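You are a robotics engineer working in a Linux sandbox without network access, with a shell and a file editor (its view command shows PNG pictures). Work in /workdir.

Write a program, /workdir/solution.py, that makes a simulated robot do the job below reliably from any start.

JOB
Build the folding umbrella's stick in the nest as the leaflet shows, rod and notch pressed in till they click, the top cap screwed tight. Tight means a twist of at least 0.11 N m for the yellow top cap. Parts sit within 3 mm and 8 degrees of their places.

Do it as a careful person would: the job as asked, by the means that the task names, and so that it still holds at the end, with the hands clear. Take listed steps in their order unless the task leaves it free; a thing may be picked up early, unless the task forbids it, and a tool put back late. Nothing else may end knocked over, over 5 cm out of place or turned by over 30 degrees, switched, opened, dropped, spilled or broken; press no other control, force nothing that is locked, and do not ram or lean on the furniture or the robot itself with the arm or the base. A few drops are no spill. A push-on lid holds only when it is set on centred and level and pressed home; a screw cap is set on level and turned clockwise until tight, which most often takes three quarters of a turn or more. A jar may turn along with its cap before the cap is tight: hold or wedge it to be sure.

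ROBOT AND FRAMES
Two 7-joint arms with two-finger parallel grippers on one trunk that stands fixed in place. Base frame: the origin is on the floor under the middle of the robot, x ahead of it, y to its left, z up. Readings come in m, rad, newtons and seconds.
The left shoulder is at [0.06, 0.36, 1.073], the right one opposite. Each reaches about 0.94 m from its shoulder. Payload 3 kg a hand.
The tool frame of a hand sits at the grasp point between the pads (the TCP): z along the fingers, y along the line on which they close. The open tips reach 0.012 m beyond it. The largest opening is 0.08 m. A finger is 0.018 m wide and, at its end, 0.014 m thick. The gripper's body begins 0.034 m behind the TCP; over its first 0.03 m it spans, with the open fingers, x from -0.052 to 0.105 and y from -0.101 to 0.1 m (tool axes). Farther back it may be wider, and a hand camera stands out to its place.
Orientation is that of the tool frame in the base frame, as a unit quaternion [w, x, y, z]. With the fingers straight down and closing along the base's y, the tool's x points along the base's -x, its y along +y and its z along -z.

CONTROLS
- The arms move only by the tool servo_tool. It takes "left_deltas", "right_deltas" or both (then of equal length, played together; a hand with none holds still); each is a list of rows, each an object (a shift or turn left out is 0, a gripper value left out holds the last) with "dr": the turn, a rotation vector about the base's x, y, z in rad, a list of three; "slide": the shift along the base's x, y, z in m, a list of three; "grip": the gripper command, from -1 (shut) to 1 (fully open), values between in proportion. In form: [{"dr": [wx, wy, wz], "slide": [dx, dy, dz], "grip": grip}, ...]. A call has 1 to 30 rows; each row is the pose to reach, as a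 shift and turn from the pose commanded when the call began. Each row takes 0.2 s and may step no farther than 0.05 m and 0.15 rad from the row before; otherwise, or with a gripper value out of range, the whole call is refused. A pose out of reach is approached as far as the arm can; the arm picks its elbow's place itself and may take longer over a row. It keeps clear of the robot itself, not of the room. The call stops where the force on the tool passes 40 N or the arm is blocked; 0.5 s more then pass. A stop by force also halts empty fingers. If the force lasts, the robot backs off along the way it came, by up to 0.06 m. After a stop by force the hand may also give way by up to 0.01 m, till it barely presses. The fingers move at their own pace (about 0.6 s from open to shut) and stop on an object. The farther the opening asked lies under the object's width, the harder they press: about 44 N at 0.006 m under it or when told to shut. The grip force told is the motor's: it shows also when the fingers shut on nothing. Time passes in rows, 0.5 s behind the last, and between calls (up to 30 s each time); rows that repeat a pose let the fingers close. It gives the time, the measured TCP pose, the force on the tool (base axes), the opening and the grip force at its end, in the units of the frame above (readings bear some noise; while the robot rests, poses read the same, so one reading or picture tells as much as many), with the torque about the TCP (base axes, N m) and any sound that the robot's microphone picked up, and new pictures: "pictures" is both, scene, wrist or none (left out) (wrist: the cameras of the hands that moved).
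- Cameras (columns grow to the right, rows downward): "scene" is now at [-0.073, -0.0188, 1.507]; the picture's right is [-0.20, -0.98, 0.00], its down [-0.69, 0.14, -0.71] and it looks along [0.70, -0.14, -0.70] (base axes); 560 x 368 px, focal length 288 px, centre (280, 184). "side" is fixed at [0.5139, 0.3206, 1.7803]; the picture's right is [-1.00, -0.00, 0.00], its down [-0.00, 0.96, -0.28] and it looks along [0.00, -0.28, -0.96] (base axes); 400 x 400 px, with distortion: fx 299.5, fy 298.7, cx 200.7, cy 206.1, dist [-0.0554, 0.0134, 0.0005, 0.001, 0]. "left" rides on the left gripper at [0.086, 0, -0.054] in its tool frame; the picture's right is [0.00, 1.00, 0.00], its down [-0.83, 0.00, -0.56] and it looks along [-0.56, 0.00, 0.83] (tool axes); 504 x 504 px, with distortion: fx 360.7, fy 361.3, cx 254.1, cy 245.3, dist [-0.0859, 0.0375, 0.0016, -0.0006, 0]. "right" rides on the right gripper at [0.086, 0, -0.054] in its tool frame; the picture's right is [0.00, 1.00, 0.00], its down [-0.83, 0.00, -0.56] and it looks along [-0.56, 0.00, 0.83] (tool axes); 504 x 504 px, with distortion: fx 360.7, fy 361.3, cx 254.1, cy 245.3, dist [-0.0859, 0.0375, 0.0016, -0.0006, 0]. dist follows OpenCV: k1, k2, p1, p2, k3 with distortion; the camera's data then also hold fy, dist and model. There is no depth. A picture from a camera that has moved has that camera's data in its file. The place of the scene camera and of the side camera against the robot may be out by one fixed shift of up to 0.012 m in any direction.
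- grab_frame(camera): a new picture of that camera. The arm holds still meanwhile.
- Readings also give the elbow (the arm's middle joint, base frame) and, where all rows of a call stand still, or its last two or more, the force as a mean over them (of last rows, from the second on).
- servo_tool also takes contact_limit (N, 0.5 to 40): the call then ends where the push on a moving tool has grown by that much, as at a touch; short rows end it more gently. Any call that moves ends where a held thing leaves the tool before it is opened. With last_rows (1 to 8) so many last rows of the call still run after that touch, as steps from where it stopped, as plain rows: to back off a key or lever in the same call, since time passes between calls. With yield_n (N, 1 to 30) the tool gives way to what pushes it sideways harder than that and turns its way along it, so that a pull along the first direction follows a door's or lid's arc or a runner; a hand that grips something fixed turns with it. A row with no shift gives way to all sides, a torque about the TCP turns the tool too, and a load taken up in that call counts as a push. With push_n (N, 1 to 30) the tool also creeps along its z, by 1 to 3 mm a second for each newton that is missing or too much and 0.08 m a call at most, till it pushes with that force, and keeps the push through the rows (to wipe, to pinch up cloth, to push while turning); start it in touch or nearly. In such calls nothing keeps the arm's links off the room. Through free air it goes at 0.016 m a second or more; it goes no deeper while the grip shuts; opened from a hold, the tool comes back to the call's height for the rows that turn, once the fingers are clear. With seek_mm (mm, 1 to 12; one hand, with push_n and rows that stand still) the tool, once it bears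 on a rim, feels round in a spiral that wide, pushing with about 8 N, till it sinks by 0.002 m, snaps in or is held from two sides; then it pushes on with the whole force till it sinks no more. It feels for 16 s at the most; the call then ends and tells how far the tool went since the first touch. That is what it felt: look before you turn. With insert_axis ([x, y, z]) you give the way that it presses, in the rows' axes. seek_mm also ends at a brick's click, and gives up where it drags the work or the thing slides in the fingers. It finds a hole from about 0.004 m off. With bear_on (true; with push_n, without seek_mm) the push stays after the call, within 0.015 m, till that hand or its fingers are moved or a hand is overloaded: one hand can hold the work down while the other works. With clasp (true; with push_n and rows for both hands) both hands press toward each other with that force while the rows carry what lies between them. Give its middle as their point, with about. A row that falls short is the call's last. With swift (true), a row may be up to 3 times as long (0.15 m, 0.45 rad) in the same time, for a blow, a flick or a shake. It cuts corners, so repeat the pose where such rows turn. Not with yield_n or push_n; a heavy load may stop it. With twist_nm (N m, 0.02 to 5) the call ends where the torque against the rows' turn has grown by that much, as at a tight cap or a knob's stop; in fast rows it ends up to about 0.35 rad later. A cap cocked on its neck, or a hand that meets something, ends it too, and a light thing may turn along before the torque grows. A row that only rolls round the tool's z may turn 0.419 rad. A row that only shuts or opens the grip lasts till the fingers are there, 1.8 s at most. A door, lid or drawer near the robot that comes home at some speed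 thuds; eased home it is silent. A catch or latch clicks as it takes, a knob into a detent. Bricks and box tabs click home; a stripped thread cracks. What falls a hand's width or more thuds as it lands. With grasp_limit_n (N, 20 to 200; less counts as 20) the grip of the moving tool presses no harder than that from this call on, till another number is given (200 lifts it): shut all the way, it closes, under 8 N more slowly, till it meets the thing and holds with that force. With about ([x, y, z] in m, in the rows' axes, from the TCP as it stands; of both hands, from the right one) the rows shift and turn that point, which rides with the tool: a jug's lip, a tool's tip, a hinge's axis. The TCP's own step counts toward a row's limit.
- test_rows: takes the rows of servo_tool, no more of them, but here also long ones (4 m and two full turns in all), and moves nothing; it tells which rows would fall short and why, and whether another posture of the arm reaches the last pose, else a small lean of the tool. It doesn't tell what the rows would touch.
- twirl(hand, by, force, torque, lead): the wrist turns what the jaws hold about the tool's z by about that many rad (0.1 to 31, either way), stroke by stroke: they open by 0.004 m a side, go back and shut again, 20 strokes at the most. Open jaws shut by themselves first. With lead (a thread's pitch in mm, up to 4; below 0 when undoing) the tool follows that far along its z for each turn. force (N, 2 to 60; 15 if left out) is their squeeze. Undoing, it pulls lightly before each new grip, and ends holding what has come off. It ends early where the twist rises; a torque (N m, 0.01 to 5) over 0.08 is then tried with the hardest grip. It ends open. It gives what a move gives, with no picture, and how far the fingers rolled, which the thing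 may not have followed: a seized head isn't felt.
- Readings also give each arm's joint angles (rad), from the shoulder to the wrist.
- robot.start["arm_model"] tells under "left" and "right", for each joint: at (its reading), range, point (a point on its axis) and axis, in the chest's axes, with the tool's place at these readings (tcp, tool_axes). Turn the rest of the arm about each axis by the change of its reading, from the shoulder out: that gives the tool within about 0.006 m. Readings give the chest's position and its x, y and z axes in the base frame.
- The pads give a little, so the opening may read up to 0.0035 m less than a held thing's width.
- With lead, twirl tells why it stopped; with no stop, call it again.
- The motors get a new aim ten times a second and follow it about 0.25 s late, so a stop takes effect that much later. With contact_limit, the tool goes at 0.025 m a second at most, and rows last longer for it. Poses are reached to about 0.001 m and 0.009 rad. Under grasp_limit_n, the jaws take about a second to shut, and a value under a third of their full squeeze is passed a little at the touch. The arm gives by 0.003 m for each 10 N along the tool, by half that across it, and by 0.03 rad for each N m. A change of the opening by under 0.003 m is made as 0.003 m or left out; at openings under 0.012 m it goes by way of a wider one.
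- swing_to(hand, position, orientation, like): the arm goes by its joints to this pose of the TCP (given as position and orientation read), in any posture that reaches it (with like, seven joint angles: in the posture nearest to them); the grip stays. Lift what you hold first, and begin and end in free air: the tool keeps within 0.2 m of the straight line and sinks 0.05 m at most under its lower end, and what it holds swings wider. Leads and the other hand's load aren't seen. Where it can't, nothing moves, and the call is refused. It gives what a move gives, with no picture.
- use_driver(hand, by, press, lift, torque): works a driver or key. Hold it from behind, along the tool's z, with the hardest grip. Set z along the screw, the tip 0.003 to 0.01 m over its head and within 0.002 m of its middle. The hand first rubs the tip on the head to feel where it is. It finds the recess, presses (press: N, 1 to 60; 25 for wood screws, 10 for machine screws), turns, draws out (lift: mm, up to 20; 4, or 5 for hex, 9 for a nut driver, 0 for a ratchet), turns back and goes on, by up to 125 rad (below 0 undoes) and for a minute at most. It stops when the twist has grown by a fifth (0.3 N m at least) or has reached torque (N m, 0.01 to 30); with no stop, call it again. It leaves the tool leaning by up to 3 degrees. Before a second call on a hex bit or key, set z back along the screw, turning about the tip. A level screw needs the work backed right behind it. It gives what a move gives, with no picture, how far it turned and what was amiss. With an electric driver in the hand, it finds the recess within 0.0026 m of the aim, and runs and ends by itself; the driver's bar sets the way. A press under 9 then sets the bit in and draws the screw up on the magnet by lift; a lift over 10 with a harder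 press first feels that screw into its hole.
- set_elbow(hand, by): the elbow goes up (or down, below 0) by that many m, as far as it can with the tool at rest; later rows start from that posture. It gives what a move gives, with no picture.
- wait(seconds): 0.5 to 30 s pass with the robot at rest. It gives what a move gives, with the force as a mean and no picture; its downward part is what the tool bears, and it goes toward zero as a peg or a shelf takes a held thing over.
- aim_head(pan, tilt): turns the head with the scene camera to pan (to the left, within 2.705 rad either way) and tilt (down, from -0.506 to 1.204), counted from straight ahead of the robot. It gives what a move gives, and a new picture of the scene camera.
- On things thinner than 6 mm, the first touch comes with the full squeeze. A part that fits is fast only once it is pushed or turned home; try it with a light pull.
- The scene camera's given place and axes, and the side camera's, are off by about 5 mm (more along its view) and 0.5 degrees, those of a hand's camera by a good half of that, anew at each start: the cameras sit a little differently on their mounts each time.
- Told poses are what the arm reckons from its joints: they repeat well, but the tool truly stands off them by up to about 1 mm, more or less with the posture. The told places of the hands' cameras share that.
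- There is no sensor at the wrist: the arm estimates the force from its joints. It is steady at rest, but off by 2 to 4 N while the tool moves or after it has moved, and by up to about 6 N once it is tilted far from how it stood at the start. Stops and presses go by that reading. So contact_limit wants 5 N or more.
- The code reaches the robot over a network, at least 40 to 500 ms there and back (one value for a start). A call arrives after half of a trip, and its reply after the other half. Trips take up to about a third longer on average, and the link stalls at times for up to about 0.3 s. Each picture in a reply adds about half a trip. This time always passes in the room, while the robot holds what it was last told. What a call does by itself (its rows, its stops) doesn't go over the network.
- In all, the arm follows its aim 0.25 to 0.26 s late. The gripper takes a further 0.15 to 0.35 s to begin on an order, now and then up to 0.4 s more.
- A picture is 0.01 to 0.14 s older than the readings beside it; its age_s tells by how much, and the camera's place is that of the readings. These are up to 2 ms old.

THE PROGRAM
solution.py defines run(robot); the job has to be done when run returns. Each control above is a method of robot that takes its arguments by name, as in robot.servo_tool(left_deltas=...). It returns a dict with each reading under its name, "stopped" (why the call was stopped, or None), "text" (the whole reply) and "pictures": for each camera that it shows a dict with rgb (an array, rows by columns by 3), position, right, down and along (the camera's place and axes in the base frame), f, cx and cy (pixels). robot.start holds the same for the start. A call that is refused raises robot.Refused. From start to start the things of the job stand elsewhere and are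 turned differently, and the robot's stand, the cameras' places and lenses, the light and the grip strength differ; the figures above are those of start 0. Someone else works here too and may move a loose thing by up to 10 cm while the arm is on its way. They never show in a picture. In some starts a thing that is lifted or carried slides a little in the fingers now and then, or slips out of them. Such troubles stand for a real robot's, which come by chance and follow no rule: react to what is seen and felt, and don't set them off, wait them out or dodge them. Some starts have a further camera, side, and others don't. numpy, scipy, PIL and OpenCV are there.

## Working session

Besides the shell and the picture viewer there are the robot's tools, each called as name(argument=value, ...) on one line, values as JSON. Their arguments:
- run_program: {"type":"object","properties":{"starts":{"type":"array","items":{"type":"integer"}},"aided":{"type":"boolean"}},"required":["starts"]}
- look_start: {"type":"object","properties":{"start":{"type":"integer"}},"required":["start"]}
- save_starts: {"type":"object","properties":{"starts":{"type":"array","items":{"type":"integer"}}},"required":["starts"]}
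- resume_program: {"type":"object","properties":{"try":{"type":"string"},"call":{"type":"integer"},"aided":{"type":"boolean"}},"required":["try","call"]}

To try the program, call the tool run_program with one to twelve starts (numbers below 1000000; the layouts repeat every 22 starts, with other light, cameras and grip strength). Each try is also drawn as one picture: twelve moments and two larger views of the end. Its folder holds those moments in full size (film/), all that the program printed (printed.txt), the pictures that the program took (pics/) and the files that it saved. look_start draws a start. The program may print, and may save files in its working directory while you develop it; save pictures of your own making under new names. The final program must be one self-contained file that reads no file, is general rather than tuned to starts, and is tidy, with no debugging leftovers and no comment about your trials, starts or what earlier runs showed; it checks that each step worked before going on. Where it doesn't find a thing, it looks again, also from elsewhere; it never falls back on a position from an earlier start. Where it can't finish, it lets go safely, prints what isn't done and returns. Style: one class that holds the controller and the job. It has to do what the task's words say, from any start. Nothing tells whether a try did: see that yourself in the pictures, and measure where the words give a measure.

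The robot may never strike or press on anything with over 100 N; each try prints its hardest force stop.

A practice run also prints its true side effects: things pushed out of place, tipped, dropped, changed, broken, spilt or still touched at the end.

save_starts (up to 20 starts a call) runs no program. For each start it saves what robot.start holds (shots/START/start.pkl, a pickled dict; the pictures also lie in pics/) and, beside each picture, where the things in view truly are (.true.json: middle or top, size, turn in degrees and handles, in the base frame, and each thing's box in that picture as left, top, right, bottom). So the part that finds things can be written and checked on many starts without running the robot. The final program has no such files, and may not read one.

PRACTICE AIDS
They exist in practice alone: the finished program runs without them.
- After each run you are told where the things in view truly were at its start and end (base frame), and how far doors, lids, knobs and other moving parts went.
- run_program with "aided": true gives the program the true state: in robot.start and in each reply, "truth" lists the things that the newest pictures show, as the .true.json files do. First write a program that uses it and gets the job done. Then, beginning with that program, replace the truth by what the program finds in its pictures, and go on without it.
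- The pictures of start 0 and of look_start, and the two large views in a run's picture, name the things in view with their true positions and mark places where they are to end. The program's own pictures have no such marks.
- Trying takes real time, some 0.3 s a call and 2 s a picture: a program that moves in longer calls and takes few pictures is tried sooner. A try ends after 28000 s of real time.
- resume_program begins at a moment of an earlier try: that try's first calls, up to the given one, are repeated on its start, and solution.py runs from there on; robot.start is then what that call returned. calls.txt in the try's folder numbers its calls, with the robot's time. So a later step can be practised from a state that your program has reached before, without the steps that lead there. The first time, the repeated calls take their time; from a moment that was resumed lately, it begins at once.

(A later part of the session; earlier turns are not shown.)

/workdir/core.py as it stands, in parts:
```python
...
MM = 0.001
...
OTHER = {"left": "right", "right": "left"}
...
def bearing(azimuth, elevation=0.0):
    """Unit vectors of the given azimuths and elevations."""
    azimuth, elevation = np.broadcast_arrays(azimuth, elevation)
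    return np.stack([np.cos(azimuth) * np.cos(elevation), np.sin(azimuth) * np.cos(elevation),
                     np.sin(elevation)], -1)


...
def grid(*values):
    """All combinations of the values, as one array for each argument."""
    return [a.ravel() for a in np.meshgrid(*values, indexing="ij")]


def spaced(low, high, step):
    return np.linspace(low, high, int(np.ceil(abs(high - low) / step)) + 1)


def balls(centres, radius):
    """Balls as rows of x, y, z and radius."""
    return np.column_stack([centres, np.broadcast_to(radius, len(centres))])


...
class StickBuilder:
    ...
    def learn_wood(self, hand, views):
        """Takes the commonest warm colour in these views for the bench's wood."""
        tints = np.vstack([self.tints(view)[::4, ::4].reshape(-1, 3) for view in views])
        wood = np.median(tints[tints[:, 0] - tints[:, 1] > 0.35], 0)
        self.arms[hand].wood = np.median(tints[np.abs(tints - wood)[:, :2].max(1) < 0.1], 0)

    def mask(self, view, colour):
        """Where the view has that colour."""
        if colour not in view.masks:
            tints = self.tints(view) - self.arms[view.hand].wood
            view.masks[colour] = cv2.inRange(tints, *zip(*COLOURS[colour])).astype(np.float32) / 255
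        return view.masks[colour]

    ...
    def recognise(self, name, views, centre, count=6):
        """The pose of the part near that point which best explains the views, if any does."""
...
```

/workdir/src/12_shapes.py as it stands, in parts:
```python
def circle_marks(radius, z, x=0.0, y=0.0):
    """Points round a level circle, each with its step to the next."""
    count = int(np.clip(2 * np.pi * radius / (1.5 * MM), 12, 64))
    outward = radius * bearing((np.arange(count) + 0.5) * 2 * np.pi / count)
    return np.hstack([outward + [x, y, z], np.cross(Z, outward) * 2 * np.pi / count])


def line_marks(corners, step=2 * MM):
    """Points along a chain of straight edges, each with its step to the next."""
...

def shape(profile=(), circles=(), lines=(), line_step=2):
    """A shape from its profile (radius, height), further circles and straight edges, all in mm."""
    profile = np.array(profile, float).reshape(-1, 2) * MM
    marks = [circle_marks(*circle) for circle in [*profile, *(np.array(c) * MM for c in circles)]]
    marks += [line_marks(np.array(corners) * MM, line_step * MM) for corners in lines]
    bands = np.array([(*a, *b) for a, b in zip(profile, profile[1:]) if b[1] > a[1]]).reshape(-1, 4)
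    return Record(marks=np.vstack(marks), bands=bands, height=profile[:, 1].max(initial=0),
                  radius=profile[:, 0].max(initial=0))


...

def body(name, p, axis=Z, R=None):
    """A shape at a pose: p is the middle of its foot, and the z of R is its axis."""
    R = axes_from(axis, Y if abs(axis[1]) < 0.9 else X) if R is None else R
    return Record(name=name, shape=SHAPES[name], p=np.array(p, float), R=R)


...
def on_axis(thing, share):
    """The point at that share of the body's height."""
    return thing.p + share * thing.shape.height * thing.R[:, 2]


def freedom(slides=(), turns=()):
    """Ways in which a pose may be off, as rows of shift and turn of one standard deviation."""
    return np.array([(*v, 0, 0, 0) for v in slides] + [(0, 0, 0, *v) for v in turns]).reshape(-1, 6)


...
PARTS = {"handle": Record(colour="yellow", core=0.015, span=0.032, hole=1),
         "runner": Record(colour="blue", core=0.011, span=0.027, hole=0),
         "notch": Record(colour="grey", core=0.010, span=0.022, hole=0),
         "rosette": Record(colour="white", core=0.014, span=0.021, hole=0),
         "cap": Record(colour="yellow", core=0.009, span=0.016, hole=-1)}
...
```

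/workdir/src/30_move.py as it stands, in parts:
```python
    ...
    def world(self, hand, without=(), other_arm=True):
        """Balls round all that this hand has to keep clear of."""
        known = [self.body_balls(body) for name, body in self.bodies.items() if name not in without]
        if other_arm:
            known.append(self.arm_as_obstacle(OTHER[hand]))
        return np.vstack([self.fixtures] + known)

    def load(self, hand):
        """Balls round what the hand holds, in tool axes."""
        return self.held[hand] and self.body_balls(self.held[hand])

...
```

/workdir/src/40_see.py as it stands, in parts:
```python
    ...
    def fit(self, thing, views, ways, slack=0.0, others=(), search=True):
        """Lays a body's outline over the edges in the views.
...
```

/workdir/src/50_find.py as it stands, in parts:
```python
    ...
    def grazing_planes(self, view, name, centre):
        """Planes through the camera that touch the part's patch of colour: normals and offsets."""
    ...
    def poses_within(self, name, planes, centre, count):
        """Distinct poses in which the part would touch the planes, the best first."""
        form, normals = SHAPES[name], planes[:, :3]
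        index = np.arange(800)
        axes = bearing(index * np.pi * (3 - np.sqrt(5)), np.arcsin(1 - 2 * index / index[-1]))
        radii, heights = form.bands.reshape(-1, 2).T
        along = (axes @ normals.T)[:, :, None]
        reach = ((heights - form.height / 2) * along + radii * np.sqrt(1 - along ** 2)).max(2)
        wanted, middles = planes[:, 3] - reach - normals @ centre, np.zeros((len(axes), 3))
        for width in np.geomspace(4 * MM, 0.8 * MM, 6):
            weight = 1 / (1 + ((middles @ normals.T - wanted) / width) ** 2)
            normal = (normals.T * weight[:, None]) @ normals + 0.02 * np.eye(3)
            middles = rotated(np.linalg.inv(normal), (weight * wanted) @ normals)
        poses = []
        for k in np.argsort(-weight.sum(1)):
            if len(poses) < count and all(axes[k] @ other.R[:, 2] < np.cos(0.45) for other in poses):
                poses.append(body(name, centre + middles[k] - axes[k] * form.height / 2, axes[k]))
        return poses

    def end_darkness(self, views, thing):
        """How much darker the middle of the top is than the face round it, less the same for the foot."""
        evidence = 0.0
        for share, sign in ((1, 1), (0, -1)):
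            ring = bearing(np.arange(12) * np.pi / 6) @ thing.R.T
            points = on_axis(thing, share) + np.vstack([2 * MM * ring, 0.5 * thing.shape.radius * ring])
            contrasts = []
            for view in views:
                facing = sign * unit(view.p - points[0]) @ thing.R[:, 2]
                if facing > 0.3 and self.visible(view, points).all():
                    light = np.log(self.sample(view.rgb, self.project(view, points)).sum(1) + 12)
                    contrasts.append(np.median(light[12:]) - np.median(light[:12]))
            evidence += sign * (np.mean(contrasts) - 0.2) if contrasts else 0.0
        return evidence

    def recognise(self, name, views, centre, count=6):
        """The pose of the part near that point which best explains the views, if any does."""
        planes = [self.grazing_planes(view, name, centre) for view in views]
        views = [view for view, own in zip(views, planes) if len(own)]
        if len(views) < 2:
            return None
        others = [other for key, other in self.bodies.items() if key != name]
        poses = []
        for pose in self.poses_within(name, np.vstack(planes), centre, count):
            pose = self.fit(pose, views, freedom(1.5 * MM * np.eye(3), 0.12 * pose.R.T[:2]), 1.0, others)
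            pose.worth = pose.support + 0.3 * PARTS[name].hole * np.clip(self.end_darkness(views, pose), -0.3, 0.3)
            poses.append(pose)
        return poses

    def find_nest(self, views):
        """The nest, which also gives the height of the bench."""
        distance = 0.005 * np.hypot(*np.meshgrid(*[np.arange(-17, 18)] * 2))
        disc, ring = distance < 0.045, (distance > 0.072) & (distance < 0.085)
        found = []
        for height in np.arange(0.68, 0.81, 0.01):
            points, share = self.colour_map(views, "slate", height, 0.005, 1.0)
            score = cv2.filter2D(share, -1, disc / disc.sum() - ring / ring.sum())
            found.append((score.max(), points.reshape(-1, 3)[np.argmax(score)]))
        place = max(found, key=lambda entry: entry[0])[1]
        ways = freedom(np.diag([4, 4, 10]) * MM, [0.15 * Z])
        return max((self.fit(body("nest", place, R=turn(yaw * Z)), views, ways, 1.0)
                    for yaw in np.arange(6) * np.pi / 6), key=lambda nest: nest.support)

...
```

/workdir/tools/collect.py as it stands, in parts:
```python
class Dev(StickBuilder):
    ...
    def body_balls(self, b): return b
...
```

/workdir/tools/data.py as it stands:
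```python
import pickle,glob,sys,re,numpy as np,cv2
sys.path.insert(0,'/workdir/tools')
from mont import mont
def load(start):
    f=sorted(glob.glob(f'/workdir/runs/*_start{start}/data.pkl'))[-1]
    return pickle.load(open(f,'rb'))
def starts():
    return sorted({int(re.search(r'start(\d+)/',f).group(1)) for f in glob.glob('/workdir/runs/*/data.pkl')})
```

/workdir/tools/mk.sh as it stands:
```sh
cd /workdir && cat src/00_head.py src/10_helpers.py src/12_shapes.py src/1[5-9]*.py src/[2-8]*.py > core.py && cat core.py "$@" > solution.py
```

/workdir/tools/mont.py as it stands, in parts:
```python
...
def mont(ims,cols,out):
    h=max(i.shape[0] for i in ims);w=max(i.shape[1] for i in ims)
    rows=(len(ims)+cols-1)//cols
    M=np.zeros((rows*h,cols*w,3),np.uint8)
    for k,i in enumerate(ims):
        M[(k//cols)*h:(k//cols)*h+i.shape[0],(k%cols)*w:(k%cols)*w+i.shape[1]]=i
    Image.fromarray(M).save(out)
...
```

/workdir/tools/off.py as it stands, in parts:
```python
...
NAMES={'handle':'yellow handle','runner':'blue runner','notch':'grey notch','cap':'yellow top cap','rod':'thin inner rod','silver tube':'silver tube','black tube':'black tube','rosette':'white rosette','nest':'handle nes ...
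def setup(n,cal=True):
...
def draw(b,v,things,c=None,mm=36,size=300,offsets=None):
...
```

View /workdir/v/a.png

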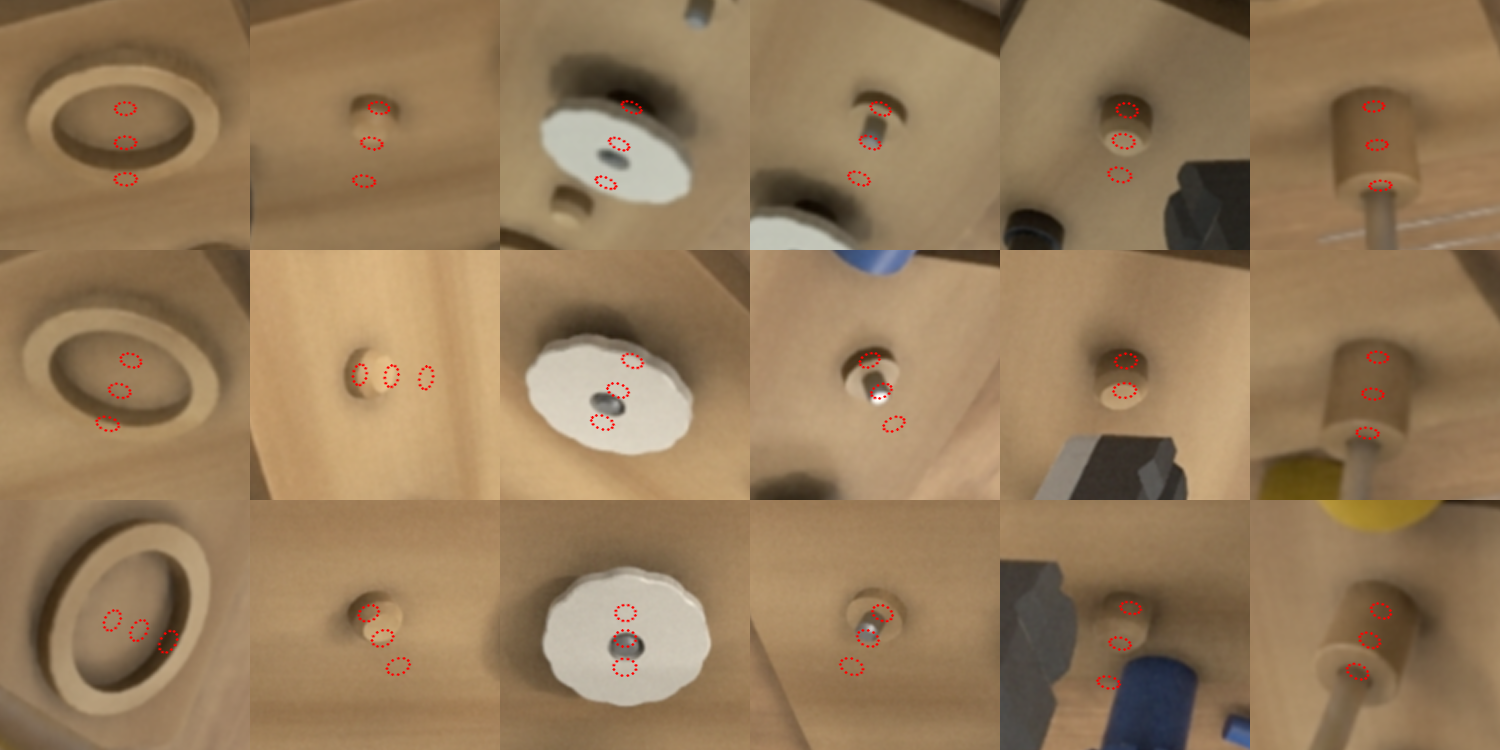

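View /workdir/v/b.png

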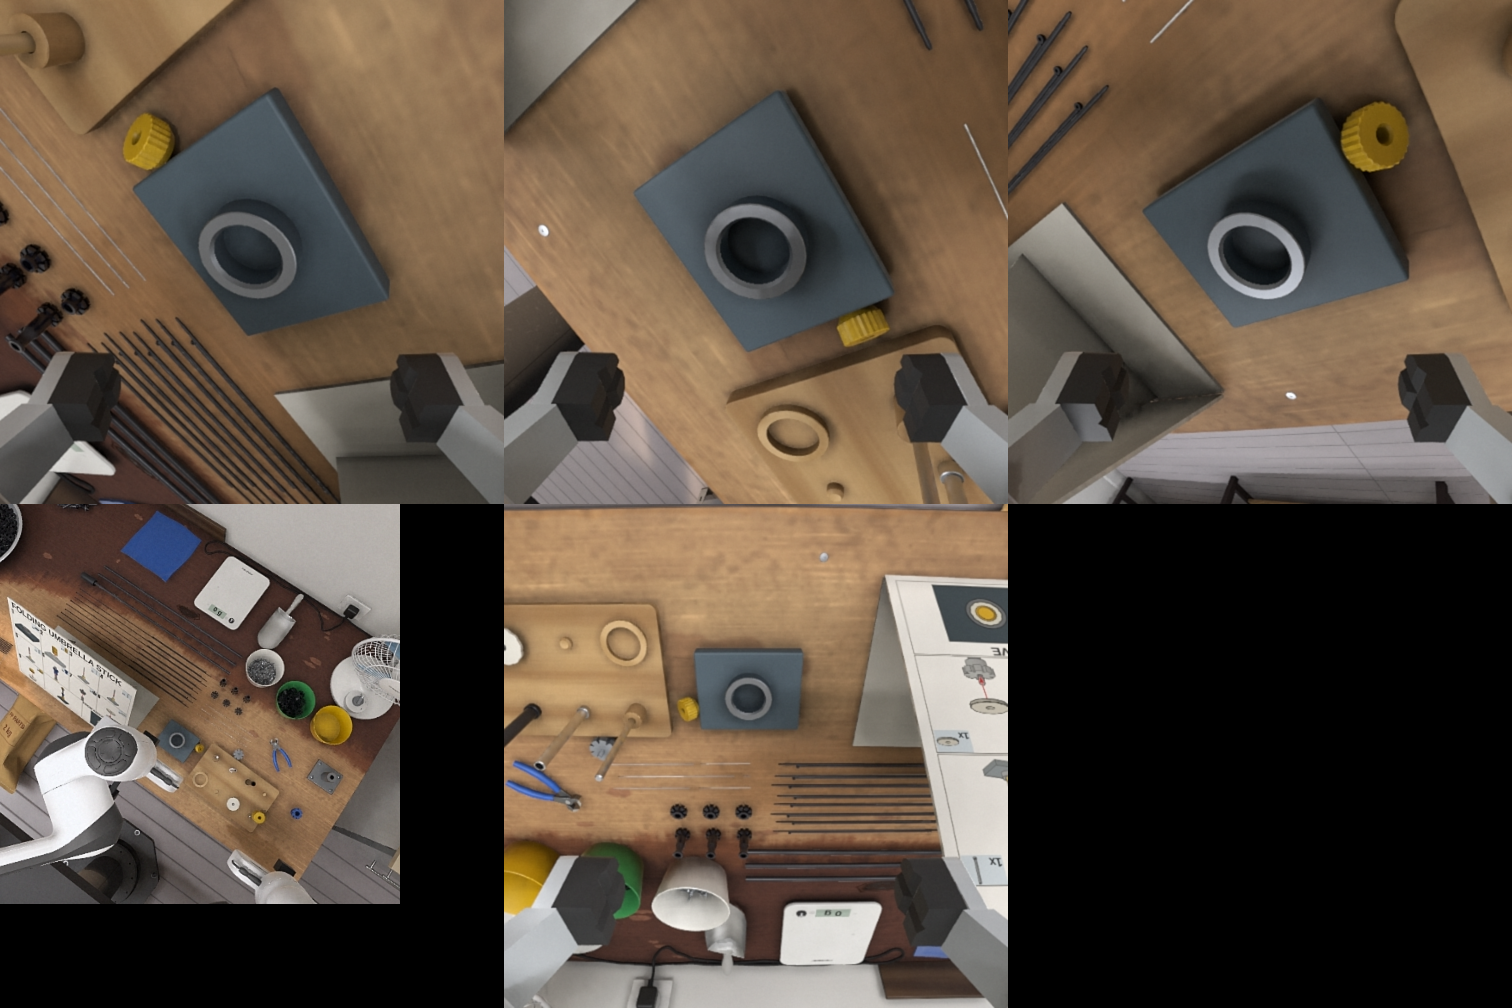

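```bash
cd /workdir && python - <<'E'
s=open('/workdir/src/12_shapes.py').read()
old=s[s.index("def shape("):s.index("def body(")]
new='''def lathe(profile, x=0.0, y=0.0):
    """Points all over the solid that a profile (radius, height) sweeps round an upright axis."""
    closed = np.array([(0, profile[0][1]), *profile, (0, profile[-1][1])])
    dense = np.vstack([np.linspace(a, b, int(np.linalg.norm(b - a) / (4 * MM)) + 2)[1:]
                       for a, b in zip(closed, closed[1:])])
    return np.vstack([r * bearing(spaced(0, 2 * np.pi, 4.5 * MM / max(r, MM))[1:]) + [x, y, z] for r, z in dense])


def shape(profile=(), circles=(), lines=(), line_step=2, posts=(), cover=()):
    """A shape, all in mm: its profile (radius, height), further circles and straight edges to be
    seen, and posts (radius, height, x, y) and balls that belong to it."""
    profile = np.array(profile, float).reshape(-1, 2) * MM
    marks = [circle_marks(*circle) for circle in [*profile, *(np.array(c) * MM for c in circles)]]
    marks += [line_marks(np.array(corners) * MM, line_step * MM) for corners in lines]
    bands = np.array([(*a, *b) for a, b in zip(profile, profile[1:]) if b[1] > a[1]]).reshape(-1, 4)
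    skins = [lathe([(r, 0), (r, z)], x, y) for r, z, x, y in np.reshape(posts, (-1, 4)) * MM]
    skins += [lathe(profile)] if len(profile) else []
    cover = np.vstack([np.reshape(cover, (-1, 4)) * MM] + [balls(skin, 0.0) for skin in skins])
    return Record(marks=np.vstack(marks), bands=bands, cover=cover, height=profile[:, 1].max(initial=0),
                  radius=profile[:, 0].max(initial=0))


def rectangle(x, y):
    return [(x, y, 0), (-x, y, 0), (-x, -y, 0), (x, -y, 0), (x, y, 0)]


def slab(x, y):
    """Small balls over a level rectangle."""
    return balls(np.column_stack(grid(spaced(-x, x, 4.5), spaced(-y, y, 4.5), [-0.5])), 1.0)


def a_frame():
    """Balls over the leaflet's stand: small ones at its near end, large ones farther along."""
    cover = []
    for ys, step in (([-207], 8), (spaced(-190, 190, 25), 22)):
        for z in spaced(0, 265, step):
            xs = spaced(-96.5 + 150.5 * z / 265, 96.5 - 40 * z / 265, step)
            cover.append(balls(np.column_stack(grid(xs if step < 10 else xs[[0, -1]], ys, [z])), step))
    return np.vstack(cover)


SHAPES = {
    "handle": shape([(15, 0), (16, 1.3), (16, 44.8), (15.2, 46)], [(5, 46), (16, 18.8)]),
    "rod": shape([(3.5, 0), (3.5, 120)]),
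    "silver tube": shape([(6.7, 0), (6.7, 7), (5, 7), (5, 104)], [(3.9, 0), (3.9, 104)]),
    "black tube": shape([(8.7, 0), (8.7, 7.3), (6.6, 7.3), (6.6, 110)], [(5.5, 0), (5.5, 110)]),
    "runner": shape([(10.4, 0), (10.4, 26.2), (15.5, 26.2), (15.5, 36)], [(7, 0), (7, 36)]),
    "notch": shape([(9.8, 0), (9.8, 10), (15.5, 10), (15.5, 18), (2.5, 18), (2.5, 30)], [(7, 0)]),
    "rosette": shape([(18.6, 0), (18.6, 4)], [(3.9, 0), (3.9, 4)]),
    "cap": shape([(12.4, 0), (12.4, 12), (9.6, 16.8)], [(3, 0)]),
    "nest": shape([(23.5, 0), (23.5, 14)], [(17, 13.4)], [rectangle(45, 55)], 4, cover=slab(45, 55)),
    "board": shape([], [(23, 5.5, -38, 90), (17, 5.5, -38, 90), (10.5, 22, 40, 90)], [rectangle(75, 125)], 6,
                   [(23, 6, -38, 90), (10.5, 22, 40, 90), (6, 8, -38, 30), (6, 14, -38, -30), (6, 13, -38, -90),
                    (6, 10, 40, -90)], slab(75, 125)),
    "leaflet": shape(lines=[[(-96.5, 0, 0), (-96.5, -210, 0), (54, -210, 265), (54, 0, 265)],
                            [(-96.5, -210, 0), (96.5, -210, 0)]], line_step=8, cover=a_frame()),
    "pads": shape(lines=[[(x, side * y, z) for x, y, z in edge] for side in (1, -1)
                         for edge in ([(8.8, 41, 8.8), (8.8, 49, 8.8)], [(8.8, 49.6, 8), (8.8, 49.6, -5.5)],
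                                      [(8, 49, -6.3), (-8, 49, -6.3)], [(-8.8, 41, -6.3), (-8.8, 48, -6.3)])],
                  line_step=0.7),
}


'''
s=s.replace(old,new)
s=s.replace('''def freedom(''','''def cover_of(thing):
    """The balls that cover a body."""
    return balls(thing.shape.cover[:, :3] @ thing.R.T + thing.p, thing.shape.cover[:, 3])


def freedom(''')
open('/workdir/src/12_shapes.py','w').write(s)
s=open('/workdir/src/30_move.py').read()
s=s.replace("[self.body_balls(body) for name, body in self.bodies.items() if name not in without]","[cover_of(thing) for name, thing in self.bodies.items() if name not in without]")
s=s.replace('''        return self.held[hand] and self.body_balls(self.held[hand])''','''        thing = self.held[hand]
        return thing and balls(on_axis(thing, spaced(0, 1, thing.shape.radius / thing.shape.height)[:, None]),
                               thing.shape.radius)''')
open('/workdir/src/30_move.py','w').write(s)
E
sh tools/mk.sh && cat > /tmp/a.py <<'E'
import sys; sys.path.insert(0,'/workdir/tools')
from off import *
print({k:len(s.cover) for k,s in SHAPES.items()})
for n in starts():
    d,b,V=setup(n); S=[v for v in V if v.tag=='survey']
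    for h in OTHER: b.learn_wood(h,[v for v in S if v.hand==h])
    T={}
    for v in S: T.update(v.truth)
    for k in ('rod','silver tube','black tube'): b.bodies[k]=body(k,[*T[NAMES[k]]['centre'][:2],.732])
    for name in ('handle','runner','notch','cap'):
        C=[v for v in V if v.tag==NAMES[name]]
        out=[]
        for vs,t in ((S,T[NAMES[name]]),(C[1:],C[-1].truth.get(NAMES[name])),(C,C[-1].truth.get(NAMES[name]))):
            if t is None: out.append('gone'); continue
            t0=time.time(); c=np.array(t['centre']); P=b.recognise(name,vs,c+np.array([2,-2,6])*MM)
            if not P: out.append('none'); continue
            P.sort(key=lambda p:-p.worth); p=P[0]; alt=next((q for q in P if q.R[:,2]@p.R[:,2]<.9),None)
            tilt=np.degrees(np.arccos(p.R[2,2])); e=np.linalg.norm(on_axis(p,.5)-c)*1000
            out.append(f"{'!!' if abs(tilt-t['tilt'])>6 or e>2 else '  '}{tilt:4.0f} e{e:4.1f} w{p.worth:.2f}/{alt.worth if alt else 0:.2f}")
        print(f"{n:2d} {name:7s}{T[NAMES[name]]['tilt']:4d}",' |'.join(out),f'{time.time()-t0:.1f}s')
E
python /tmp/a.py
```

```text
{'handle': 387, 'rod': 162, 'silver tube': 223, 'black tube': 330, 'runner': 278, 'notch': 235, 'rosette': 188, 'cap': 163, 'nest': 881, 'board': 2609, 'leaflet': 958, 'pads': 0}
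 1 handle    0 !!   1 e 2.5 w0.77/0.58 |     0 e 1.0 w0.75/0.59 |     0 e 0.9 w0.74/0.56 0.8s
 1 runner   78 !!  89 e 5.9 w0.41/0.32 |    79 e 0.5 w0.63/0.17 |    78 e 0.5 w0.62/0.19 0.7s
 1 notch     0 !!  77 e 3.4 w0.28/0.27 |     1 e 0.6 w0.46/0.23 |     1 e 0.5 w0.46/0.22 0.7s
 1 cap       0 !!   3 e 2.5 w0.67/0.36 |!!  25 e 1.6 w0.48/0.45 |!!  24 e 1.2 w0.45/0.41 0.5s
 2 handle   90 !!  86 e 2.4 w0.58/0.46 |    90 e 1.1 w0.47/0.45 |    90 e 0.5 w0.60/0.41 0.8s
 2 runner    0      0 e 2.0 w0.54/0.23 |     0 e 0.2 w0.55/0.18 |     0 e 0.3 w0.57/0.16 0.6s
 2 notch     0 !!   3 e 2.9 w0.32/0.26 |!!  19 e16.7 w0.23/0.19 |!!  19 e16.6 w0.23/0.19 0.4s
 2 cap       0 !!   6 e 4.0 w0.63/0.48 |!!  47 e 1.3 w0.40/0.37 |     1 e 1.3 w0.63/0.40 0.5s
 3 handle    0      0 e 1.0 w0.73/0.54 |     0 e 0.3 w0.74/0.50 |     0 e 0.2 w0.73/0.51 0.7s
 3 runner    0 !!  12 e11.4 w0.52/0.29 |     0 e 0.9 w0.64/0.20 |     0 e 0.7 w0.64/0.16 0.6s
 3 notch   138 !!  42 e 7.1 w0.32/0.27 |!! 138 e 2.4 w0.40/0.21 |!! 138 e 2.2 w0.40/0.20 0.6s
 3 cap      41     40 e 1.9 w0.57/0.54 |    41 e 1.5 w0.62/0.42 |    41 e 1.5 w0.62/0.45 0.6s
 4 handle    0 !!   1 e 2.2 w0.74/0.55 |     0 e 1.4 w0.75/0.53 |     0 e 0.9 w0.74/0.52 0.7s
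 4 runner   78 !! 115 e 5.3 w0.32/0.28 |    78 e 0.9 w0.55/0.25 |    78 e 1.3 w0.57/0.24 0.7s
 4 notch   138 !!  64 e 6.0 w0.35/0.34 |   139 e 0.9 w0.40/0.26 |   139 e 0.9 w0.40/0.28 0.6s
 4 cap       0      3 e 1.8 w0.65/0.40 |none |none 0.0s
 5 handle   90     86 e 0.9 w0.60/0.50 |!!  90 e 2.1 w0.57/0.57 |!!  90 e 2.1 w0.63/0.49 0.7s
 5 runner    0 !!   1 e 2.7 w0.56/0.24 |     0 e 1.6 w0.65/0.27 |     0 e 1.6 w0.64/0.22 0.6s
 5 notch     0 !!  11 e 2.2 w0.39/0.27 |     1 e 1.8 w0.46/0.24 |     0 e 1.6 w0.48/0.24 0.6s
 5 cap       0      3 e 0.8 w0.70/0.50 |!!  24 e 1.8 w0.48/0.46 |!!  24 e 1.6 w0.47/0.45 0.5s
 6 handle    0      1 e 1.4 w0.75/0.53 |     0 e 1.1 w0.73/0.52 |     0 e 1.0 w0.74/0.53 0.8s
 6 runner    0      1 e 2.0 w0.58/0.26 |     0 e 1.0 w0.55/0.20 |     0 e 0.4 w0.61/0.19 0.7s
 6 notch   180 !!  33 e 5.4 w0.33/0.31 |   177 e 0.5 w0.41/0.31 |   178 e 0.2 w0.41/0.27 0.8s
 6 cap       0 !!   3 e 2.8 w0.66/0.39 |     2 e 1.1 w0.68/0.45 |!!  25 e 0.9 w0.45/0.40 0.6s
 7 handle    0 !!   0 e 4.2 w0.71/0.52 |     1 e 0.4 w0.65/0.43 |     0 e 0.4 w0.67/0.45 0.8s
 7 runner    0 !!  15 e 4.3 w0.38/0.25 |     0 e 0.8 w0.62/0.18 |     0 e 0.7 w0.60/0.17 0.8s
 7 notch     5 !!  26 e 4.1 w0.29/0.27 |     4 e 0.8 w0.43/0.23 |     5 e 0.7 w0.44/0.22 0.9s
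 7 cap       0 !!   4 e 3.4 w0.67/0.51 |!!  25 e 0.8 w0.43/0.35 |     1 e 1.3 w0.67/0.42 0.8s
 9 handle   60 !!  59 e 2.5 w0.71/0.56 |    61 e 1.4 w0.68/0.66 |    60 e 1.4 w0.77/0.57 1.1s
 9 runner    0      3 e 1.5 w0.54/0.25 |     0 e 1.2 w0.64/0.25 |     0 e 1.1 w0.64/0.16 0.9s
 9 notch     0 !!  22 e 2.6 w0.30/0.25 |     1 e 1.0 w0.44/0.23 |     0 e 0.7 w0.46/0.22 1.0s
 9 cap       0      1 e 1.9 w0.70/0.47 |!!  24 e 1.7 w0.44/0.38 |!!  24 e 1.4 w0.46/0.44 0.8s
12 handle    0      1 e 1.5 w0.76/0.56 |     0 e 0.5 w0.70/0.48 |     0 e 0.4 w0.70/0.49 1.1s
12 runner    0 !!  16 e 5.2 w0.42/0.25 |     0 e 1.1 w0.58/0.19 |     0 e 0.7 w0.58/0.16 1.0s
12 notch     5 !!   7 e 3.3 w0.37/0.27 |     5 e 1.0 w0.41/0.28 |     5 e 1.0 w0.44/0.21 0.9s
12 cap       0      3 e 1.4 w0.64/0.51 |!!  26 e 1.2 w0.39/0.39 |     1 e 1.3 w0.70/0.36 0.8s
14 handle    0      1 e 0.3 w0.77/0.58 |     0 e 0.3 w0.76/0.56 |     0 e 0.4 w0.75/0.55 1.0s
14 runner    0 !!  10 e 6.0 w0.47/0.26 |     0 e 1.5 w0.57/0.20 |     0 e 1.0 w0.55/0.19 0.8s
14 notch     5 !!  26 e 2.1 w0.31/0.30 |     5 e 0.1 w0.42/0.22 |     5 e 0.2 w0.43/0.21 0.8s
14 cap      42     47 e 0.8 w0.55/0.53 |    43 e 1.7 w0.66/0.40 |    43 e 1.5 w0.64/0.41 0.7s
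15 handle    0      1 e 1.1 w0.76/0.55 |     0 e 0.6 w0.70/0.49 |     0 e 0.5 w0.71/0.51 0.9s
15 runner    0 !!   2 e 9.5 w0.59/0.29 |     1 e 0.9 w0.61/0.18 |     0 e 0.7 w0.62/0.17 0.9s
15 notch     4 !!  20 e 2.7 w0.31/0.25 |     4 e 1.0 w0.43/0.27 |     4 e 0.5 w0.44/0.22 1.0s
15 cap     130 !! 125 e 3.5 w0.62/0.56 |   125 e 0.6 w0.57/0.41 |   125 e 1.0 w0.56/0.39 0.8s
19 handle   90     85 e 1.3 w0.63/0.50 |    90 e 0.6 w0.64/0.51 |    90 e 0.7 w0.65/0.52 1.0s
19 runner   78 !! 102 e 6.0 w0.41/0.26 |    79 e 0.8 w0.59/0.19 |    79 e 0.5 w0.54/0.22 1.0s
19 notch     5 !!  20 e 5.4 w0.31/0.26 |!!  82 e 3.9 w0.26/0.22 |     6 e 1.1 w0.44/0.26 0.9s
19 cap       0      1 e 0.9 w0.70/0.53 |!!  24 e 1.3 w0.46/0.38 |!!  25 e 1.3 w0.47/0.44 0.8s
20 handle   90     86 e 1.4 w0.62/0.50 |    90 e 0.9 w0.59/0.41 |    90 e 1.1 w0.61/0.43 0.8s
20 runner    0      1 e 1.2 w0.53/0.26 |     1 e 0.9 w0.59/0.18 |     0 e 0.6 w0.58/0.16 0.9s
20 notch     0 !!   3 e 3.4 w0.34/0.24 |     2 e 1.0 w0.41/0.22 |     1 e 1.1 w0.41/0.21 0.8s
20 cap       0 !!   2 e 3.1 w0.56/0.42 |     1 e 1.0 w0.66/0.42 |     1 e 0.7 w0.69/0.42 0.6s
```

```bash
cd /workdir && cat > /tmp/a.py <<'E'
import sys; sys.path.insert(0,'/workdir/tools')
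from off import *
ims=[]
for n,name in ((1,'cap'),(5,'cap'),(9,'cap'),(15,'cap'),(19,'notch')):
    d,b,V=setup(n); S=[v for v in V if v.tag=='survey']
    for h in OTHER: b.learn_wood(h,[v for v in S if v.hand==h])
    C=[v for v in V if v.tag==NAMES[name]]; t=C[-1].truth[NAMES[name]]; c=np.array(t['centre'])
    P=b.recognise(name,C,c); print([(int(np.degrees(np.arccos(p.R[2,2]))),round(p.worth,2)) for p in P]); p=max(P,key=lambda p:p.worth)
    for v in C:
        ims.append(draw(b,v,[p],c,26,220))
        w=Record(**vars(v)); w.rgb=np.dstack([b.mask(v,PARTS[name].colour)*255]*3); ims.append(draw(b,w,[],c,26,220))
mont(ims,6,'v/a.png')
E
python /tmp/a.py
```

```text
[(23, np.float64(0.45)), (146, np.float64(0.32)), (147, np.float64(0.25)), (29, np.float64(0.38)), (46, np.float64(0.42)), (15, np.float64(0.43))]
[(162, np.float64(0.33)), (151, np.float64(0.29)), (24, np.float64(0.47)), (25, np.float64(0.45)), (162, np.float64(0.33)), (24, np.float64(0.44))]
[(23, np.float64(0.44)), (178, np.float64(0.38)), (24, np.float64(0.45)), (0, np.float64(0.72)), (159, np.float64(0.27)), (76, np.float64(0.26))]
[(124, np.float64(0.56)), (58, np.float64(0.38)), (155, np.float64(0.26)), (166, np.float64(0.23)), (124, np.float64(0.56)), (31, np.float64(0.39))]
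[(5, np.float64(0.42)), (82, np.float64(0.22)), (172, np.float64(0.24)), (93, np.float64(0.19)), (146, np.float64(0.17)), (54, np.float64(0.18))]
```

View /workdir/v/a.png

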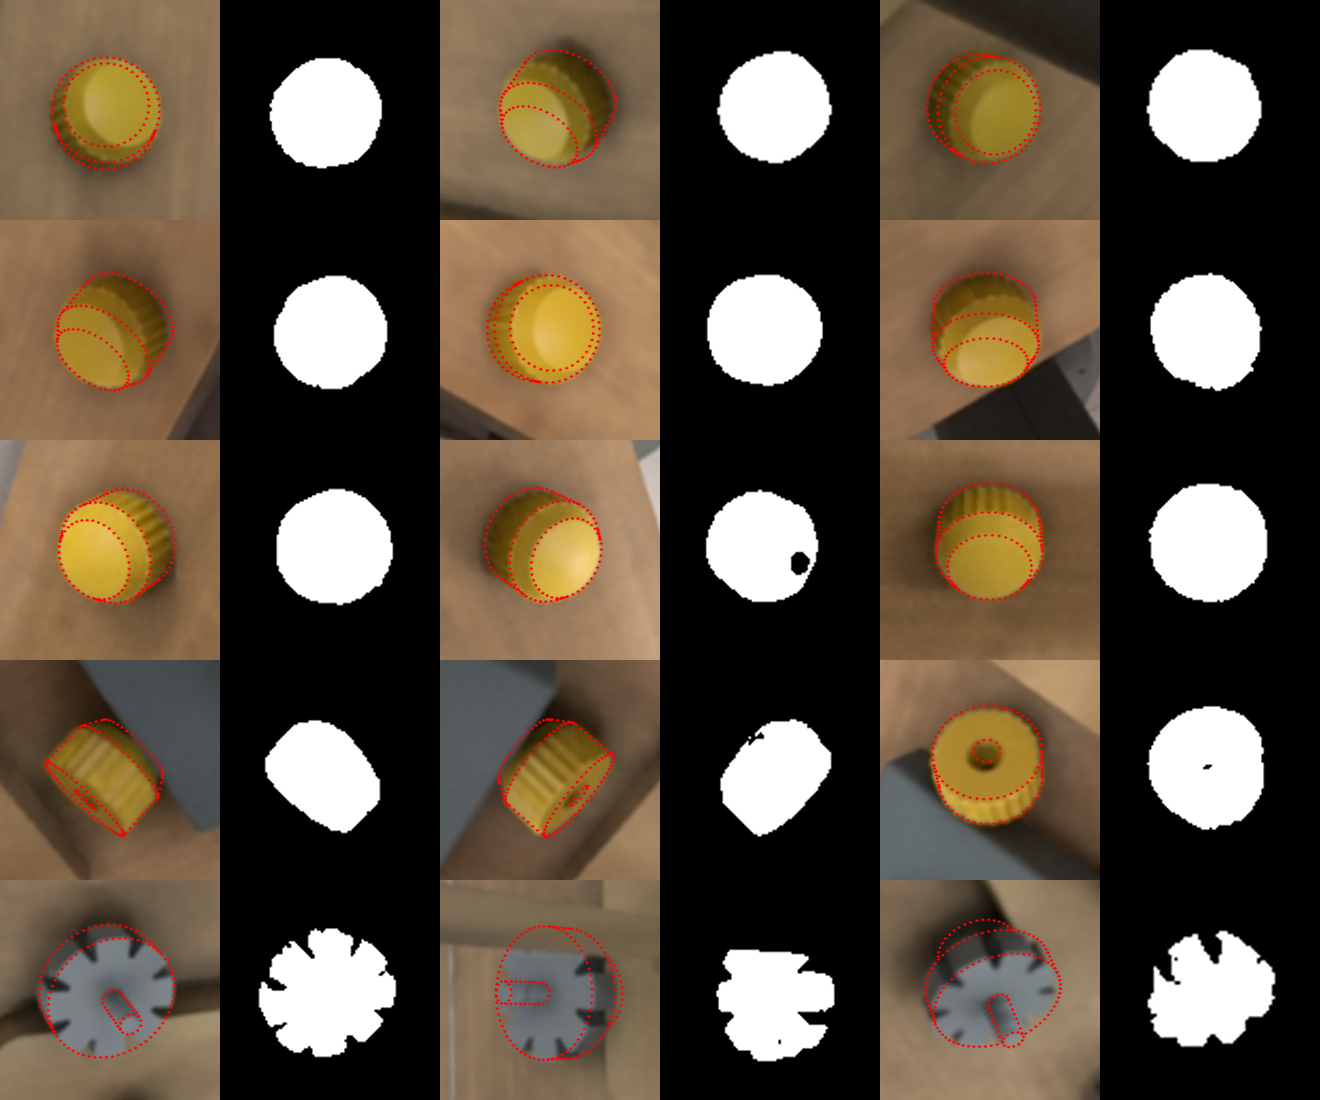

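```bash
cd /workdir && python - <<'E'
s=open('/workdir/src/50_find.py').read()
old=s[s.index("        poses = []\n        for k in np.argsort(-weight"):s.index("    def end_darkness")]
s=s.replace(old,'''        poses = []
        for k in [0, -1, *np.argsort(-weight.sum(1))]:
            if len(poses) < count and all(axes[k] @ other.R[:, 2] < np.cos(0.4) for other in poses):
                poses.append(body(name, centre + middles[k] - axes[k] * form.height / 2, axes[k]))
        return poses

''')
s=s.replace('"""Distinct poses in which the part would touch the planes, the best first."""','"""Distinct poses in which the part would touch the planes: upright, inverted and the closest."""')
old=s[s.index("    def recognise("):s.index("    def find_nest")]
s=s.replace(old,'''    def recognise(self, name, views, centre, count=10):
        """The pose of the part near that point which best explains the views, if any does."""
        planes = [self.grazing_planes(view, name, centre) for view in views]
        views = [view for view, own in zip(views, planes) if len(own)]
        if len(views) < 2:
            return None
        others = [other for key, other in self.bodies.items() if key != name]

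        def refined(pose):
            pose = self.fit(pose, views, freedom(1.5 * MM * np.eye(3), 0.12 * pose.R.T[:2]), 1.0, others)
            pose.worth = pose.support + 0.3 * PARTS[name].hole * np.clip(self.end_darkness(views, pose), -0.3, 0.3)
            return pose

        poses = [refined(pose) for pose in self.poses_within(name, np.vstack(planes), centre, count)]
        best = max(poses, key=lambda pose: pose.worth)
        poses += [refined(best), refined(body(name, on_axis(best, 1), -best.R[:, 2]))]
        best = max(poses, key=lambda pose: pose.worth)
        best.lead = best.worth - max(pose.worth for pose in poses if pose.R[:, 2] @ best.R[:, 2] < 0.95)
        return best

''')
open('/workdir/src/50_find.py','w').write(s)
E
sh tools/mk.sh && cat > /tmp/a.py <<'E'
import sys; sys.path.insert(0,'/workdir/tools')
from off import *
for n in starts():
    d,b,V=setup(n); S=[v for v in V if v.tag=='survey']
    for h in OTHER: b.learn_wood(h,[v for v in S if v.hand==h])
    T={}
    for v in S: T.update(v.truth)
    for k in ('rod','silver tube','black tube'): b.bodies[k]=body(k,[*T[NAMES[k]]['centre'][:2],.732])
    for name in ('handle','runner','notch','cap'):
        C=[v for v in V if v.tag==NAMES[name]]
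        out=[]
        for vs,t in ((S,T[NAMES[name]]),(C[1:],C[-1].truth.get(NAMES[name])),(C,C[-1].truth.get(NAMES[name]))):
            if t is None: out.append('gone'); continue
            t0=time.time(); c=np.array(t['centre']); p=b.recognise(name,vs,c+np.array([2,-2,6])*MM)
            if not p: out.append('none'); continue
            tilt=np.degrees(np.arccos(p.R[2,2])); e=np.linalg.norm(on_axis(p,.5)-c)*1000
            out.append(f"{'!!' if abs(tilt-t['tilt'])>4 or e>2.5 else '  '}{tilt:4.0f} e{e:4.1f} s{p.support:.2f} +{p.lead:.2f}")
        print(f"{n:2d} {name:7s}{T[NAMES[name]]['tilt']:4d}",' |'.join(out),f'{time.time()-t0:.1f}s')
E
python /tmp/a.py
```

```text
 1 handle    0      1 e 2.1 s0.68 +0.19 |     0 e 1.0 s0.66 +0.16 |     0 e 0.9 s0.65 +0.18 1.9s
 1 runner   78 !!  78 e 3.1 s0.60 +0.24 |    79 e 0.5 s0.63 +0.40 |    78 e 0.5 s0.62 +0.39 2.0s
 1 notch     0 !!   2 e 4.3 s0.41 +0.11 |     1 e 0.5 s0.46 +0.17 |     1 e 0.5 s0.47 +0.17 1.6s
 1 cap       0      2 e 2.3 s0.63 +0.09 |!!   2 e 2.6 s0.66 +0.25 |!!   2 e 2.7 s0.67 +0.27 1.5s
 2 handle   90     86 e 2.3 s0.53 +0.13 |    90 e 1.1 s0.47 +0.02 |    90 e 0.5 s0.51 +0.19 2.1s
 2 runner    0      0 e 2.4 s0.53 +0.16 |     0 e 0.2 s0.55 +0.31 |     0 e 0.3 s0.57 +0.34 1.6s
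 2 notch     0 !!   2 e 2.9 s0.33 +0.07 |!!  32 e14.1 s0.21 +0.02 |!!  32 e14.0 s0.21 +0.01 1.5s
 2 cap       0 !!   6 e 4.8 s0.56 +0.22 |     1 e 2.0 s0.55 +0.19 |     1 e 1.3 s0.56 +0.20 2.1s
 3 handle    0      0 e 0.7 s0.64 +0.20 |     0 e 0.3 s0.65 +0.23 |     0 e 0.2 s0.64 +0.22 2.6s
 3 runner    0 !!   1 e 5.6 s0.57 +0.32 |     0 e 0.8 s0.64 +0.40 |     0 e 0.6 s0.64 +0.40 2.3s
 3 notch   138 !! 140 e 4.0 s0.45 +0.12 |   138 e 2.4 s0.40 +0.14 |   138 e 2.2 s0.40 +0.09 2.3s
 3 cap      41     39 e 1.8 s0.50 +0.02 |    41 e 1.5 s0.56 +0.18 |    41 e 1.5 s0.55 +0.17 1.7s
 4 handle    0      1 e 2.3 s0.65 +0.19 |     0 e 1.4 s0.66 +0.22 |     0 e 0.9 s0.65 +0.22 2.9s
 4 runner   78 !! 100 e10.9 s0.35 +0.03 |    78 e 0.9 s0.55 +0.26 |    78 e 1.3 s0.57 +0.33 2.0s
 4 notch   138    140 e 1.7 s0.47 +0.08 |   139 e 0.9 s0.40 +0.06 |   139 e 0.9 s0.40 +0.08 1.6s
 4 cap       0      3 e 1.7 s0.58 +0.14 |none |none 0.1s
 5 handle   90     86 e 0.9 s0.55 +0.10 |    90 e 2.2 s0.58 +0.00 |    90 e 2.1 s0.57 +0.15 1.6s
 5 runner    0      1 e 1.0 s0.56 +0.27 |     0 e 1.6 s0.65 +0.38 |     0 e 1.6 s0.64 +0.38 1.5s
 5 notch     0      3 e 1.5 s0.42 +0.15 |     1 e 1.8 s0.47 +0.17 |     0 e 1.6 s0.48 +0.18 1.4s
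 5 cap       0      2 e 1.3 s0.63 +0.19 |     1 e 1.6 s0.67 +0.27 |     1 e 1.4 s0.66 +0.27 1.1s
 6 handle    0      1 e 1.2 s0.66 +0.21 |     0 e 1.2 s0.64 +0.21 |     0 e 1.0 s0.65 +0.21 1.6s
 6 runner    0      1 e 1.9 s0.58 +0.34 |     0 e 0.5 s0.59 +0.36 |     0 e 0.4 s0.61 +0.36 1.7s
 6 notch   180    178 e 2.5 s0.47 +0.16 |   179 e 1.0 s0.41 +0.09 |   180 e 1.2 s0.42 +0.08 1.5s
 6 cap       0      1 e 1.5 s0.62 +0.29 |     2 e 1.4 s0.62 +0.21 |     1 e 0.6 s0.63 +0.24 1.4s
 7 handle    0 !!   0 e 3.4 s0.62 +0.19 |     1 e 0.4 s0.56 +0.22 |     0 e 0.5 s0.59 +0.23 1.8s
 7 runner    0      1 e 2.1 s0.52 +0.27 |     0 e 0.7 s0.62 +0.40 |     0 e 0.6 s0.60 +0.38 1.9s
 7 notch     5 !!   7 e 2.9 s0.39 +0.09 |     4 e 0.7 s0.43 +0.17 |     5 e 0.7 s0.44 +0.18 1.9s
 7 cap       0 !!   3 e 2.6 s0.60 +0.16 |     1 e 1.1 s0.58 +0.22 |     1 e 1.3 s0.60 +0.25 1.5s
 9 handle   60 !!  59 e 2.5 s0.62 +0.09 |    61 e 1.4 s0.68 +0.01 |    60 e 1.4 s0.68 +0.20 2.0s
 9 runner    0      1 e 1.3 s0.58 +0.24 |     0 e 1.2 s0.64 +0.37 |     0 e 1.0 s0.64 +0.39 1.8s
 9 notch     0 !!   5 e 1.6 s0.38 +0.12 |     1 e 1.1 s0.45 +0.16 |     0 e 0.7 s0.46 +0.17 1.5s
 9 cap       0      1 e 2.2 s0.63 +0.16 |     0 e 1.7 s0.63 +0.25 |     0 e 1.4 s0.65 +0.27 1.2s
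12 handle    0      1 e 0.8 s0.67 +0.20 |     0 e 0.5 s0.61 +0.21 |     0 e 0.4 s0.61 +0.21 1.6s
12 runner    0 !!   1 e 2.7 s0.49 +0.24 |     0 e 1.1 s0.58 +0.34 |     0 e 0.7 s0.59 +0.33 1.8s
12 notch     5 !!   7 e 3.3 s0.37 +0.07 |     5 e 1.0 s0.41 +0.13 |     5 e 1.0 s0.44 +0.16 2.1s
12 cap       0      3 e 1.0 s0.56 +0.12 |     2 e 1.8 s0.59 +0.21 |     1 e 1.4 s0.63 +0.25 2.2s
14 handle    0      1 e 0.3 s0.68 +0.19 |     0 e 0.3 s0.67 +0.20 |     0 e 0.4 s0.66 +0.20 3.7s
14 runner    0 !!   0 e 2.8 s0.50 +0.24 |     0 e 1.3 s0.57 +0.32 |     0 e 1.0 s0.55 +0.31 2.7s
14 notch     5      6 e 1.5 s0.40 +0.10 |     5 e 0.1 s0.42 +0.17 |     5 e 0.2 s0.43 +0.17 2.4s
14 cap      42     46 e 1.0 s0.49 +0.00 |    43 e 1.7 s0.61 +0.25 |    43 e 1.5 s0.58 +0.23 2.0s
15 handle    0      1 e 1.1 s0.67 +0.21 |     0 e 0.7 s0.61 +0.21 |     0 e 0.5 s0.62 +0.20 2.6s
15 runner    0 !!   1 e 7.4 s0.60 +0.19 |     1 e 0.8 s0.61 +0.36 |     0 e 0.7 s0.62 +0.36 2.5s
15 notch     4      3 e 1.4 s0.36 +0.06 |     3 e 0.9 s0.43 +0.13 |     4 e 0.5 s0.44 +0.16 2.0s
15 cap     130 !! 126 e 3.0 s0.60 +0.06 |!! 125 e 0.5 s0.48 +0.16 |!! 125 e 1.0 s0.47 +0.14 1.5s
19 handle   90 !!  85 e 1.3 s0.57 +0.10 |    90 e 0.5 s0.59 +0.13 |    90 e 0.7 s0.60 +0.13 2.7s
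19 runner   78     81 e 2.3 s0.54 +0.13 |    79 e 0.8 s0.59 +0.39 |    79 e 0.5 s0.54 +0.32 2.8s
19 notch     5 !!   4 e 3.2 s0.39 +0.07 |     5 e 0.8 s0.42 +0.16 |     6 e 1.1 s0.44 +0.19 2.3s
19 cap       0      1 e 0.8 s0.63 +0.18 |     1 e 2.0 s0.62 +0.24 |     0 e 1.4 s0.63 +0.23 1.8s
20 handle   90 !!  86 e 1.2 s0.57 +0.12 |    90 e 0.9 s0.53 +0.16 |    90 e 1.1 s0.54 +0.17 2.9s
20 runner    0      1 e 0.7 s0.54 +0.28 |     1 e 0.8 s0.59 +0.36 |     0 e 0.6 s0.58 +0.35 2.5s
20 notch     0 !!   2 e 2.8 s0.34 +0.10 |     2 e 1.0 s0.41 +0.16 |     1 e 1.0 s0.41 +0.15 1.9s
20 cap       0 !!   2 e 3.8 s0.50 +0.14 |     0 e 1.0 s0.60 +0.24 |     1 e 0.8 s0.61 +0.23 1.5s
```

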